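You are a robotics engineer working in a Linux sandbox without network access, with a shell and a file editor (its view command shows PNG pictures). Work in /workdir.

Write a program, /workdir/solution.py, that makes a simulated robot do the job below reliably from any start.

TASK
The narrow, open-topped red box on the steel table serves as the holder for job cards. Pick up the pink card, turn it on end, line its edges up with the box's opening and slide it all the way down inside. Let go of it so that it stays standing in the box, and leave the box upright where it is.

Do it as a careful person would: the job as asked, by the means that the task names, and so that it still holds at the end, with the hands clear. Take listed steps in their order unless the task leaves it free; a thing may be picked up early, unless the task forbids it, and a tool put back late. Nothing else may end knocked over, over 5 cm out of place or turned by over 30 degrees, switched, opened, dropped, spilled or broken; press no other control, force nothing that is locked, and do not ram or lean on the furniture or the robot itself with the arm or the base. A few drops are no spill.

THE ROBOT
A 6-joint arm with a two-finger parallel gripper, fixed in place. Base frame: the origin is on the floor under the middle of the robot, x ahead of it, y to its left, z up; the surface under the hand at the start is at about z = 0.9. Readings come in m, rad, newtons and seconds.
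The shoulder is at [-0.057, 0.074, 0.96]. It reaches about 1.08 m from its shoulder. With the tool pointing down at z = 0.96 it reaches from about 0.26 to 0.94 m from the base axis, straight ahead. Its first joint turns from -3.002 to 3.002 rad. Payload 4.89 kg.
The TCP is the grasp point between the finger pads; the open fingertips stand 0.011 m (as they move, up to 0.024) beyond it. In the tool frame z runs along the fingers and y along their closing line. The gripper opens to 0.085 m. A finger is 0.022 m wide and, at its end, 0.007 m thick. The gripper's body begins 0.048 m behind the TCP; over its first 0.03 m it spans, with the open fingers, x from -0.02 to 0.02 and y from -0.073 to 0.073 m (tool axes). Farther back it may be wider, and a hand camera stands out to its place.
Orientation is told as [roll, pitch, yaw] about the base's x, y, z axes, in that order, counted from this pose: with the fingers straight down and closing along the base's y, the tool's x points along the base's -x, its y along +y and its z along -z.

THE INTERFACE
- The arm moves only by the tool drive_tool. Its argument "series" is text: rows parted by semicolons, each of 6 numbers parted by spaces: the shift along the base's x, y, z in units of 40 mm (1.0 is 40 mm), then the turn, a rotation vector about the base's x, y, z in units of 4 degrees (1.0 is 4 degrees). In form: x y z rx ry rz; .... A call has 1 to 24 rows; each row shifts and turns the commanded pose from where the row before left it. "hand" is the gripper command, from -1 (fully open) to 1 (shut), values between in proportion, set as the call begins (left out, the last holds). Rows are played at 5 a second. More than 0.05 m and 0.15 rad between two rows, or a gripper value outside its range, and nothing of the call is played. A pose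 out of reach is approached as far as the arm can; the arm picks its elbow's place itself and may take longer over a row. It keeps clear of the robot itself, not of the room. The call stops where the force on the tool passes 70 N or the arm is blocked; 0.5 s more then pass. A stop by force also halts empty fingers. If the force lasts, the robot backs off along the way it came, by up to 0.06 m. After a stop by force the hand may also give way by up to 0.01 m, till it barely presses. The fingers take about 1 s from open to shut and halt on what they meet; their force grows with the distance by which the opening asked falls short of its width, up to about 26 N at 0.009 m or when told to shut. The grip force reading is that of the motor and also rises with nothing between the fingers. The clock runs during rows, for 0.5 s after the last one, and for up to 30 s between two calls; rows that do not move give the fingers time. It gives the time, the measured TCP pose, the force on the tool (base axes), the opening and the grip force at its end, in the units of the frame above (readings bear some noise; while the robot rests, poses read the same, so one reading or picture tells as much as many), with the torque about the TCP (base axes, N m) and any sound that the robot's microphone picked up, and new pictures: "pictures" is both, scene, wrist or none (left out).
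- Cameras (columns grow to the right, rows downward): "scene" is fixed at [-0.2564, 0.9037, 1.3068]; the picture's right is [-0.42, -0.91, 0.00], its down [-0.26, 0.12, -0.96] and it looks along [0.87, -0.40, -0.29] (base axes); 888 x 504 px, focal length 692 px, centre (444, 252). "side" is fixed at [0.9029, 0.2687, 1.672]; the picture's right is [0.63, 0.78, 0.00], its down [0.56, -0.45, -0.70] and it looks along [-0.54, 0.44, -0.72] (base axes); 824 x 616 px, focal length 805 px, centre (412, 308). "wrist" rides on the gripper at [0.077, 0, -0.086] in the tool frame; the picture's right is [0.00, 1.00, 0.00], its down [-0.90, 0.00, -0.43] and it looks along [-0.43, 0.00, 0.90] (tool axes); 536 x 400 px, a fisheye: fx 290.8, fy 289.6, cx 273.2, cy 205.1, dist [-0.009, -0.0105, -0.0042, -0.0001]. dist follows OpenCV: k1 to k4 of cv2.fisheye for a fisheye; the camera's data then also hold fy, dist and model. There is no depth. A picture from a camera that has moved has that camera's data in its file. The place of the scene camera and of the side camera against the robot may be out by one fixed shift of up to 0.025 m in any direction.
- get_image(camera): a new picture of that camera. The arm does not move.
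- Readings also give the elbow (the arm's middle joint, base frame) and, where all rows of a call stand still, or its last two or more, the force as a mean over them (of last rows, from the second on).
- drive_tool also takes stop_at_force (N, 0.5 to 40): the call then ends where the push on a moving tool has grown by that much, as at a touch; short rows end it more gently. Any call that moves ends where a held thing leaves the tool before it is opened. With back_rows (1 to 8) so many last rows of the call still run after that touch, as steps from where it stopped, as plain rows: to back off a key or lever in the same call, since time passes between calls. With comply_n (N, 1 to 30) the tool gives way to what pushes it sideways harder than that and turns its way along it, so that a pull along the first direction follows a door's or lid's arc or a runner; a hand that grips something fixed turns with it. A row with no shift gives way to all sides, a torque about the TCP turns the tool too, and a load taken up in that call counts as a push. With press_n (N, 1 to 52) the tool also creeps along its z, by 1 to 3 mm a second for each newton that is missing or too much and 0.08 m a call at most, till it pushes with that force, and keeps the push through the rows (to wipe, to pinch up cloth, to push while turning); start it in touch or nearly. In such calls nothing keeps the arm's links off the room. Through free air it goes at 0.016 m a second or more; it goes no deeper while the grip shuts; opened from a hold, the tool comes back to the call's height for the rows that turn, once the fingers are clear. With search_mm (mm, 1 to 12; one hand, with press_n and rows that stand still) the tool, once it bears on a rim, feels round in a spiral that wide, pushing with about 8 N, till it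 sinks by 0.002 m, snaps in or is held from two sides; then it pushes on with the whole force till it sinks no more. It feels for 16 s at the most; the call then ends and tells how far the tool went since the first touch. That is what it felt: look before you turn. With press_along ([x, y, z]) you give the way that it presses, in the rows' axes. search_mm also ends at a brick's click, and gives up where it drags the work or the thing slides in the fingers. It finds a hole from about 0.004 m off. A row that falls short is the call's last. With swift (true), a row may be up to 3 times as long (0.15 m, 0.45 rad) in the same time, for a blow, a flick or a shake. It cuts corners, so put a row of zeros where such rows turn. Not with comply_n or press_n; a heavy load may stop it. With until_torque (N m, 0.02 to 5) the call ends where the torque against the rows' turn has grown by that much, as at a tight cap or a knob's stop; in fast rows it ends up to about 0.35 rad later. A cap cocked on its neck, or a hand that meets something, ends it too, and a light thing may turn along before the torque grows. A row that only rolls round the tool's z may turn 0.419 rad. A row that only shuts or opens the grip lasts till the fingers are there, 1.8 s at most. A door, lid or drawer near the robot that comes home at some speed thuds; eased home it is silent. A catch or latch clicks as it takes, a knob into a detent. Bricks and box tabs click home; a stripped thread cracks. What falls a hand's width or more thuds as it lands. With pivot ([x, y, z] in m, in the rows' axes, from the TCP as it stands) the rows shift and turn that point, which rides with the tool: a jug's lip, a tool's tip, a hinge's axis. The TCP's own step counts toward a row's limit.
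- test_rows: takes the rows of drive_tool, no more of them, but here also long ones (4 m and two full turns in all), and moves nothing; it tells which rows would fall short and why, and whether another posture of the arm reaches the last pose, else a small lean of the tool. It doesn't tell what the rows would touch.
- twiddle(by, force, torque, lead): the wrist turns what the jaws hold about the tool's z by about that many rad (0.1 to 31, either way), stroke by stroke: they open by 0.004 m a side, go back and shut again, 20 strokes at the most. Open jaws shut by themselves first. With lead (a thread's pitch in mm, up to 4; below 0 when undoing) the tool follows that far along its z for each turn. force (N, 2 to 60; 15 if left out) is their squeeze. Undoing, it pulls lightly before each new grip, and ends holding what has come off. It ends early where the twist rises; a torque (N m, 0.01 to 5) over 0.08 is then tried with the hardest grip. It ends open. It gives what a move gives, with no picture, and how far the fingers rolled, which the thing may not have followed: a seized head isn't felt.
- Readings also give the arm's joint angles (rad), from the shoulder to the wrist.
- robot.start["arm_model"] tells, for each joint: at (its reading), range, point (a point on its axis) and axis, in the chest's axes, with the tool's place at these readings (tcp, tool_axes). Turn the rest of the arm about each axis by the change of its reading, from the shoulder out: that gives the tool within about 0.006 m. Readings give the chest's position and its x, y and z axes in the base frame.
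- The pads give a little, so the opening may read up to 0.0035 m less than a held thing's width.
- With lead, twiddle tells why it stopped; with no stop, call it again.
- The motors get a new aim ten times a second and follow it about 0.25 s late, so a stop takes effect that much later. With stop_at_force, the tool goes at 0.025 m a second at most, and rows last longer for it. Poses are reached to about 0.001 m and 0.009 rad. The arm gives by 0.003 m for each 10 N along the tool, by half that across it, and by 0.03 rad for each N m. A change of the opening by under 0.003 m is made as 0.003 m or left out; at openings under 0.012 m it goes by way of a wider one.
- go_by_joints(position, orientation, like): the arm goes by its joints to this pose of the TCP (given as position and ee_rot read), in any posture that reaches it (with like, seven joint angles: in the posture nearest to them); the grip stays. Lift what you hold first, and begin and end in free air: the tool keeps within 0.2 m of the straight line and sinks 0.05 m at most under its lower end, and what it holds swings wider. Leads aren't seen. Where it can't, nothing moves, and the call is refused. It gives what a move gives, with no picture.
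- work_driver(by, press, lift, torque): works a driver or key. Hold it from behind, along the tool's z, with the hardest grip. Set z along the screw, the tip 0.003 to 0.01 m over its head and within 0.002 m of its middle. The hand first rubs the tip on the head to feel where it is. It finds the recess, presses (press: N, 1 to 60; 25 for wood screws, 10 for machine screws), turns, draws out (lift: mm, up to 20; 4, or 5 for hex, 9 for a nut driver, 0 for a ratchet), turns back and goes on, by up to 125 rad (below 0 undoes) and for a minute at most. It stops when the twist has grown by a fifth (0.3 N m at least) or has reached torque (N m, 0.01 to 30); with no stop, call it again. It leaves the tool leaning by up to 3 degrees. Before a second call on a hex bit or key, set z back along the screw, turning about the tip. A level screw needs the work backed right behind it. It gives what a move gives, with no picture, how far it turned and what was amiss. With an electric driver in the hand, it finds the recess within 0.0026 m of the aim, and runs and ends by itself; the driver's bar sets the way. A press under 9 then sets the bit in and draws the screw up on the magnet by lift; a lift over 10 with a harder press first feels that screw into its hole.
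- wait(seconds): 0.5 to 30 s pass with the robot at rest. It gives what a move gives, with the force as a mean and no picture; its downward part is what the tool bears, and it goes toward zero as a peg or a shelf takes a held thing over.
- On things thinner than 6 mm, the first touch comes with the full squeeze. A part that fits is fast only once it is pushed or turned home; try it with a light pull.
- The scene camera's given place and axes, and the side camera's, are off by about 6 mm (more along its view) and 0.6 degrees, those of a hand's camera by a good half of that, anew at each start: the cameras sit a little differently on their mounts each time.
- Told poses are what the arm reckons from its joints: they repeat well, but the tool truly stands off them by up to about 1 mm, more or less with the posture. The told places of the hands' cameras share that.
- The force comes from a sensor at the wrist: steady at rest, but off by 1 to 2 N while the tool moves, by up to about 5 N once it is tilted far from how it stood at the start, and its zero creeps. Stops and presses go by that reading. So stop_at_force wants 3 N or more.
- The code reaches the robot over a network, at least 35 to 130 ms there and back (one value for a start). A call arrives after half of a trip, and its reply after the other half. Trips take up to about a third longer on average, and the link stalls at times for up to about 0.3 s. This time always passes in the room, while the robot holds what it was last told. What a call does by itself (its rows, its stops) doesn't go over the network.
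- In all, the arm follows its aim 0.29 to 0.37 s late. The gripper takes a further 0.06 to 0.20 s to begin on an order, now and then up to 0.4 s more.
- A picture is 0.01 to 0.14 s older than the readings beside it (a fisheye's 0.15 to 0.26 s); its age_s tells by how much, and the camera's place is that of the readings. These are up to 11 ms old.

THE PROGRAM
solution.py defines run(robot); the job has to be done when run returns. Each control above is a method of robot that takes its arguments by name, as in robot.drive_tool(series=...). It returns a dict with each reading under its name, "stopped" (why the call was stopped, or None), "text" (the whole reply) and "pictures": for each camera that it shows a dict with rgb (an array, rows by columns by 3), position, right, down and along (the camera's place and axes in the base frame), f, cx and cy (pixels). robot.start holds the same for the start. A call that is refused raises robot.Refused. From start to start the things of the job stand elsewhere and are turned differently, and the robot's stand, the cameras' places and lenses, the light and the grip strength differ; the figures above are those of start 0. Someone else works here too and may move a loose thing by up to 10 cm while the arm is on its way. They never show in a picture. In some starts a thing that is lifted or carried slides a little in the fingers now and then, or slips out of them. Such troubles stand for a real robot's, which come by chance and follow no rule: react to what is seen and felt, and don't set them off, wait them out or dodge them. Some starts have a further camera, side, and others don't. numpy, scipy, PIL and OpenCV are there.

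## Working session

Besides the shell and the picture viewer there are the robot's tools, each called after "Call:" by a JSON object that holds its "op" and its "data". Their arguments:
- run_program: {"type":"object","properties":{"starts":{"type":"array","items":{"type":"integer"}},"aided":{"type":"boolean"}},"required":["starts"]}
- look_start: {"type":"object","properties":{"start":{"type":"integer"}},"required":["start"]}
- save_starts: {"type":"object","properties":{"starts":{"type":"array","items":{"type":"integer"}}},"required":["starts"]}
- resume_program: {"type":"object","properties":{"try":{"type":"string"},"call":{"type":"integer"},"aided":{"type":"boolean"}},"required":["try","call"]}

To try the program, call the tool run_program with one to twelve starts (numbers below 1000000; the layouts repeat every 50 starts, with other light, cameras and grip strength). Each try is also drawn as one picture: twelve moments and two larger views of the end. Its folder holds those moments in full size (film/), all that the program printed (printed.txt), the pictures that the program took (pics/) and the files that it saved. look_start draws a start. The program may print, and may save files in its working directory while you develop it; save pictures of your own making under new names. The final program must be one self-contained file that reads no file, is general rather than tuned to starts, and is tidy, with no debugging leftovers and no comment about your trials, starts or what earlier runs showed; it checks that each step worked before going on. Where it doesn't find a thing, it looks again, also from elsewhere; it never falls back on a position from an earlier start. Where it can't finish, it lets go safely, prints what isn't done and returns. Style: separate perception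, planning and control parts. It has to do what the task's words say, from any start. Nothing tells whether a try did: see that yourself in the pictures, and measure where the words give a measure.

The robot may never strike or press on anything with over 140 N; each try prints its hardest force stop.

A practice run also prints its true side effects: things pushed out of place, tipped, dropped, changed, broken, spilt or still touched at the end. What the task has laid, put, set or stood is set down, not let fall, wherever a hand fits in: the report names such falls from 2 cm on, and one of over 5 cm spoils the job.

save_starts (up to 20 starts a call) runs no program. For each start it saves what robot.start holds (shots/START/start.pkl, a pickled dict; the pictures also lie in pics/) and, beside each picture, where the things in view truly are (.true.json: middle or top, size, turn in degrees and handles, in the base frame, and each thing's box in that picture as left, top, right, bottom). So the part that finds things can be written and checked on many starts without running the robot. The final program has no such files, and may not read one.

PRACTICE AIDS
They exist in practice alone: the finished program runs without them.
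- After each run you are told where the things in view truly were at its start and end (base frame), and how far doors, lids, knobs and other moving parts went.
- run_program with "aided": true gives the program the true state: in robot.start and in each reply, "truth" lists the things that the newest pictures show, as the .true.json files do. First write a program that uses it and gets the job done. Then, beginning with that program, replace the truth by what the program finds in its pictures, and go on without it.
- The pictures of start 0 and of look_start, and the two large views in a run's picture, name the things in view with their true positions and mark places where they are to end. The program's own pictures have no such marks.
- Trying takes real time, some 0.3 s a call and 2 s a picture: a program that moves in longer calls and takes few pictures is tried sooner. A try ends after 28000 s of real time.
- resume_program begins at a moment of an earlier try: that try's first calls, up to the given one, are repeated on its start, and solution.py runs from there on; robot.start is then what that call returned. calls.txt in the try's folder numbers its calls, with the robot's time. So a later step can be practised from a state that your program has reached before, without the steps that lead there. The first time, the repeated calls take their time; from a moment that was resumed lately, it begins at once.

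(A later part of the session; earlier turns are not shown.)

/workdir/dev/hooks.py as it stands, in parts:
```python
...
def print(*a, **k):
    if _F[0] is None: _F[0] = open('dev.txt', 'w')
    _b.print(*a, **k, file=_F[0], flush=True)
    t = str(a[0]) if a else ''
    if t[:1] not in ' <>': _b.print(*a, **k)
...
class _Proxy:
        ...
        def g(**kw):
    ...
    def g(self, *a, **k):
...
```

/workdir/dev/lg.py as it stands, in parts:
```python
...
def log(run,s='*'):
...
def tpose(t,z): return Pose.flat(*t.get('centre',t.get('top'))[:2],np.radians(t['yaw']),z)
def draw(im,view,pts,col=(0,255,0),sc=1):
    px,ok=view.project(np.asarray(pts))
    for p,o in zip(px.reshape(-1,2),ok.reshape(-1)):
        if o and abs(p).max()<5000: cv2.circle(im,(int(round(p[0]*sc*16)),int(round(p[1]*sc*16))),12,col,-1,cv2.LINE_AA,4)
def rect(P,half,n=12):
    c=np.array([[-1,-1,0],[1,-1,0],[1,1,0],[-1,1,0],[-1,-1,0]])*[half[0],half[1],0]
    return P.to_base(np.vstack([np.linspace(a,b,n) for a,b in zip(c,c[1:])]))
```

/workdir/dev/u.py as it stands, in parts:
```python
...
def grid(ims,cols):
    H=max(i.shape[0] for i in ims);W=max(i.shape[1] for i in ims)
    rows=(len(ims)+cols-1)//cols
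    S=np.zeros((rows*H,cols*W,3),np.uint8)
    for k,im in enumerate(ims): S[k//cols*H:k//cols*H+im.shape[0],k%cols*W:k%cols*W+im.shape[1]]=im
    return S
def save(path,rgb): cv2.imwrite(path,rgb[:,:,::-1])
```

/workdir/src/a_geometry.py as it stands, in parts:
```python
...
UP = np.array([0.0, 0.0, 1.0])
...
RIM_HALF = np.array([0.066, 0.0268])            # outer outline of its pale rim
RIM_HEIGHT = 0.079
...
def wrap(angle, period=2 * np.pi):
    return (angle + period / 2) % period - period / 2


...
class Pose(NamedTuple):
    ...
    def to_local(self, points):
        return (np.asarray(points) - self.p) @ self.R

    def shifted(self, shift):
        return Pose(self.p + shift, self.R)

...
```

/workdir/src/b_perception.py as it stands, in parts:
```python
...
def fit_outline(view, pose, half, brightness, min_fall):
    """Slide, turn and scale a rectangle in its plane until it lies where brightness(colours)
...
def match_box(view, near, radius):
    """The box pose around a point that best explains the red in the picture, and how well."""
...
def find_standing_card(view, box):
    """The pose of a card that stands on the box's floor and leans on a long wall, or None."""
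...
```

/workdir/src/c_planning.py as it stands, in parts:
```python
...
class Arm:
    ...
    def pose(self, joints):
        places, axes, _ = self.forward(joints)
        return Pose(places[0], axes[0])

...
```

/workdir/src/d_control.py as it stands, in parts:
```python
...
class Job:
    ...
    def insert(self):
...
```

```bash
cd /workdir; f(){ sed 's/; the commanded.*//; s/| werr.*//' $1 | cut -c1-170; }; f runs/016_start51/dev.txt | grep -m1 -A16 ">>> slide" | grep -v "picture\|>>>"; grep -h "pick c" runs/016*/dev.txt; cat > /tmp/t.py <<'E'
import sys,time; sys.path.insert(0,'/workdir/dev')
from lg import *
ims=[]
for s in (51,55,60):
  L,S=log(16,s)
  for e in L:
    if 'card_stands' in e['step']:
        v=e['view']; g,q=match_box(v,e['job']['box'].p,0.03); T=tpose(e['T']['tea box'],0.9)
        rim=fit_outline(v, g.shifted(RIM_HEIGHT * UP), RIM_HALF,lambda rgb: np.log(rgb[..., 1] + 10.0), 0.08)
        f=lambda P:'%5.1f %5.1f %5.1f'%(*(1000*T.to_local(P.p)[:2]),np.degrees(wrap(P.yaw-T.yaw,np.pi)))
        c=find_standing_card(v,T)
        print(s,'cam',T.to_local(v.pose.p).round(2),'match',f(g),'q%.2f'%q,'rim',f(rim.pose),'sup %.2f vis %.2f k %.3f'%rim[1:],c and c.p, e['T']['job card']['centre'])
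        im=e['pic']['rgb'].copy()
        draw(im,v,rect(rim.pose,RIM_HALF*rim.scale,6),(0,255,0)); ims.append(im)
  for e in L:
    if e['step'][-1] in('take','insert') and e['cam']=='wrist': print(s,e['step'][-1],np.array(e['state']['joint angles'])[[0,1,3,4,5,6]])
save('/tmp/a.png',grid(ims,3))
E
python3 /tmp/t.py
```

```text
    #36 t47.3 rows6 {'hand': -0.13} [0.3217, 0.4546, 1.0697] F [0.6, -0.9, 0.5] w 0.0484 0.0  
    #38 t51.6 rows17  [0.2936, 0.3322, 0.9936] F [0.0, -0.1, -0.1] w 0.0484 0.1  
<<<< follow_card cpu 0.0 | card err 0.3 1.0 mm -0.4 deg | box err 0.4 -0.5 mm 0.2 deg | edge 0.2585 2.62 depth 0.0549 
    #41 t54.1 rows3  [0.2931, 0.3344, 0.9531] F [0.1, -0.2, 0.3] w 0.0484 0.1  
    #42 t57.2 rows13 {'stop_at_force': 4.0} [0.2934, 0.3344, 0.9235] F [0.4, -0.4, 1.2] w 0.0484 0.0 stopped in row 13: the force on the tool changed by as much as was as
    #43 t59.8 rows6 {'press_n': 15.0} [0.2939, 0.3344, 0.923] F [-2.4, -1.7, 16.2] w 0.0496 6.8  
      TRUE job card [0.3   0.314 0.901] yaw -72.0 tilt 0 [0.9, 0.902] 
<<<< follow_card cpu 0.0 | card err 0.4 1.9 mm -0.4 deg | box err 0.4 -0.5 mm 0.2 deg | edge 0.2585 2.62 depth 0.0561 
    #46 t66.5 rows24 {'press_n': 15.0} [0.3899, 0.4756, 0.923] F [-2.6, -3.2, 13.4] w 0.0493 3.3  
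      TRUE job card [0.395 0.454 0.901] yaw -72.0 tilt 0 [0.9, 0.902] 
      TRUE job card [0.395 0.455 0.901] yaw -72.0 tilt 0 [0.9, 0.902] 
    pick c0.46 y0.47 yaw4 sl52 s-1 slide cost 4.12 hold 180 (0.299 0.314 108) (0.294 0.454 108) (0.294 0.454 108) (0.293 0.474 4) (0.249 0.470 4)
    pick c0.46 y0.47 yaw3 sl52 s-1 slide cost 4.06 hold 180 (0.299 0.314 108) (0.398 0.458 108) (0.398 0.458 108) (0.397 0.478 3) (0.253 0.472 3)
    pick c0.06 y0.47 yaw3 sl52 s-1 slide cost 0.63 hold 180 (0.402 0.475 27) (0.402 0.475 27) (0.297 0.470 27) (0.297 0.470 3) (0.253 0.468 3)
    pick c0.06 y0.47 yaw3 sl52 s-1 slide cost 0.63 hold 180 (0.402 0.475 27) (0.402 0.475 27) (0.297 0.470 27) (0.297 0.470 3) (0.253 0.468 3)
    pick c2.18 y0.48 yaw4 sl62 s-1 slide cost 3.86 hold 180 (0.416 0.571 82) (0.416 0.571 82) (0.287 0.561 82) (0.292 0.482 4) (0.248 0.479 4)
    pick c2.18 y0.48 yaw3 sl62 s-1 slide cost 4.26 hold 180 (0.416 0.571 82) (0.416 0.571 82) (0.293 0.564 82) (0.297 0.484 3) (0.253 0.482 3)
    pick c2.28 y0.52 yaw3 sl62 s-1 slide cost 1.08 hold 180 (0.333 0.645 38) (0.333 0.645 38) (0.289 0.642 38) (0.295 0.523 3) (0.251 0.520 3)
    pick c2.28 y0.52 yaw3 sl62 s-1 slide cost 0.97 hold 180 (0.333 0.645 38) (0.333 0.645 38) (0.290 0.642 38) (0.296 0.523 3) (0.252 0.520 3)
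    pick c1.33 y0.31 yaw15 sl62 s-1 slide cost 5.54 hold 180 (0.492 0.242 -35) (0.492 0.242 -35) (0.318 0.233 -35) (0.314 0.313 15) (0.270 0.310 15)
    pick c0.52 y0.35 yaw3 sl52 s-1 slide cost 6.00 hold 180 (0.492 0.242 -35) (0.492 0.242 -35) (0.307 0.233 -35) (0.301 0.353 3) (0.257 0.351 3)
    pick c0.32 y0.35 yaw3 sl52 s-1 slide cost 1.42 hold 180 (0.303 0.313 -9) (0.303 0.313 -9) (0.303 0.313 3) (0.301 0.353 3) (0.257 0.351 3)
    pick c0.32 y0.35 yaw3 sl52 s-1 slide cost 0.94 hold 180 (0.303 0.313 -9) (0.303 0.313 -9) (0.303 0.313 -9) (0.301 0.353 3) (0.257 0.351 3)
    pick c0.06 y-0.22 yaw1 sl52 s1 slide cost 3.64 hold 180 (0.597 -0.216 -62) (0.597 -0.216 -62) (0.399 -0.220 -62) (0.399 -0.220 1) (0.355 -0.221 1)
    pick c0.06 y-0.23 yaw3 sl52 s1 slide cost 3.61 hold 180 (0.597 -0.216 -62) (0.597 -0.216 -62) (0.401 -0.226 -62) (0.401 -0.226 3) (0.357 -0.228 3)
51 cam [-0.13 -0.09  0.36] match   2.5   3.2   1.4 q0.94 rim  -0.2   0.9  -0.2 sup 0.75 vis 1.00 k 1.014 [0.5123 0.4293 0.9626] [0.508, 0.427, 0.965]
51 take [1.391 0.771 1.292 0.497 2.463 1.573]
51 insert [0.183 0.014 1.96  2.382 0.726 1.944]
55 cam [-0.02 -0.15  0.36] match   2.7   5.2   0.3 q0.82 rim  -2.1   0.3   0.2 sup 0.77 vis 1.00 k 0.977 None [0.354, 0.539, 0.965]
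55 take [1.344 0.541 1.709 0.679 2.513 1.567]
55 insert [ 1.157  0.14   1.85   2.517  2.356 -2.407]
60 cam [0.15 0.01 0.36] match  -7.0   0.6   1.0 q0.62 rim  -2.8   1.5   0.5 sup 0.74 vis 1.00 k 1.024 None [0.766, 0.277, 0.965]
60 take [-1.632  0.374  1.991  0.792  1.026 -1.573]
60 insert [ 0.459  0.63   1.073  1.89   2.471 -1.656]
```

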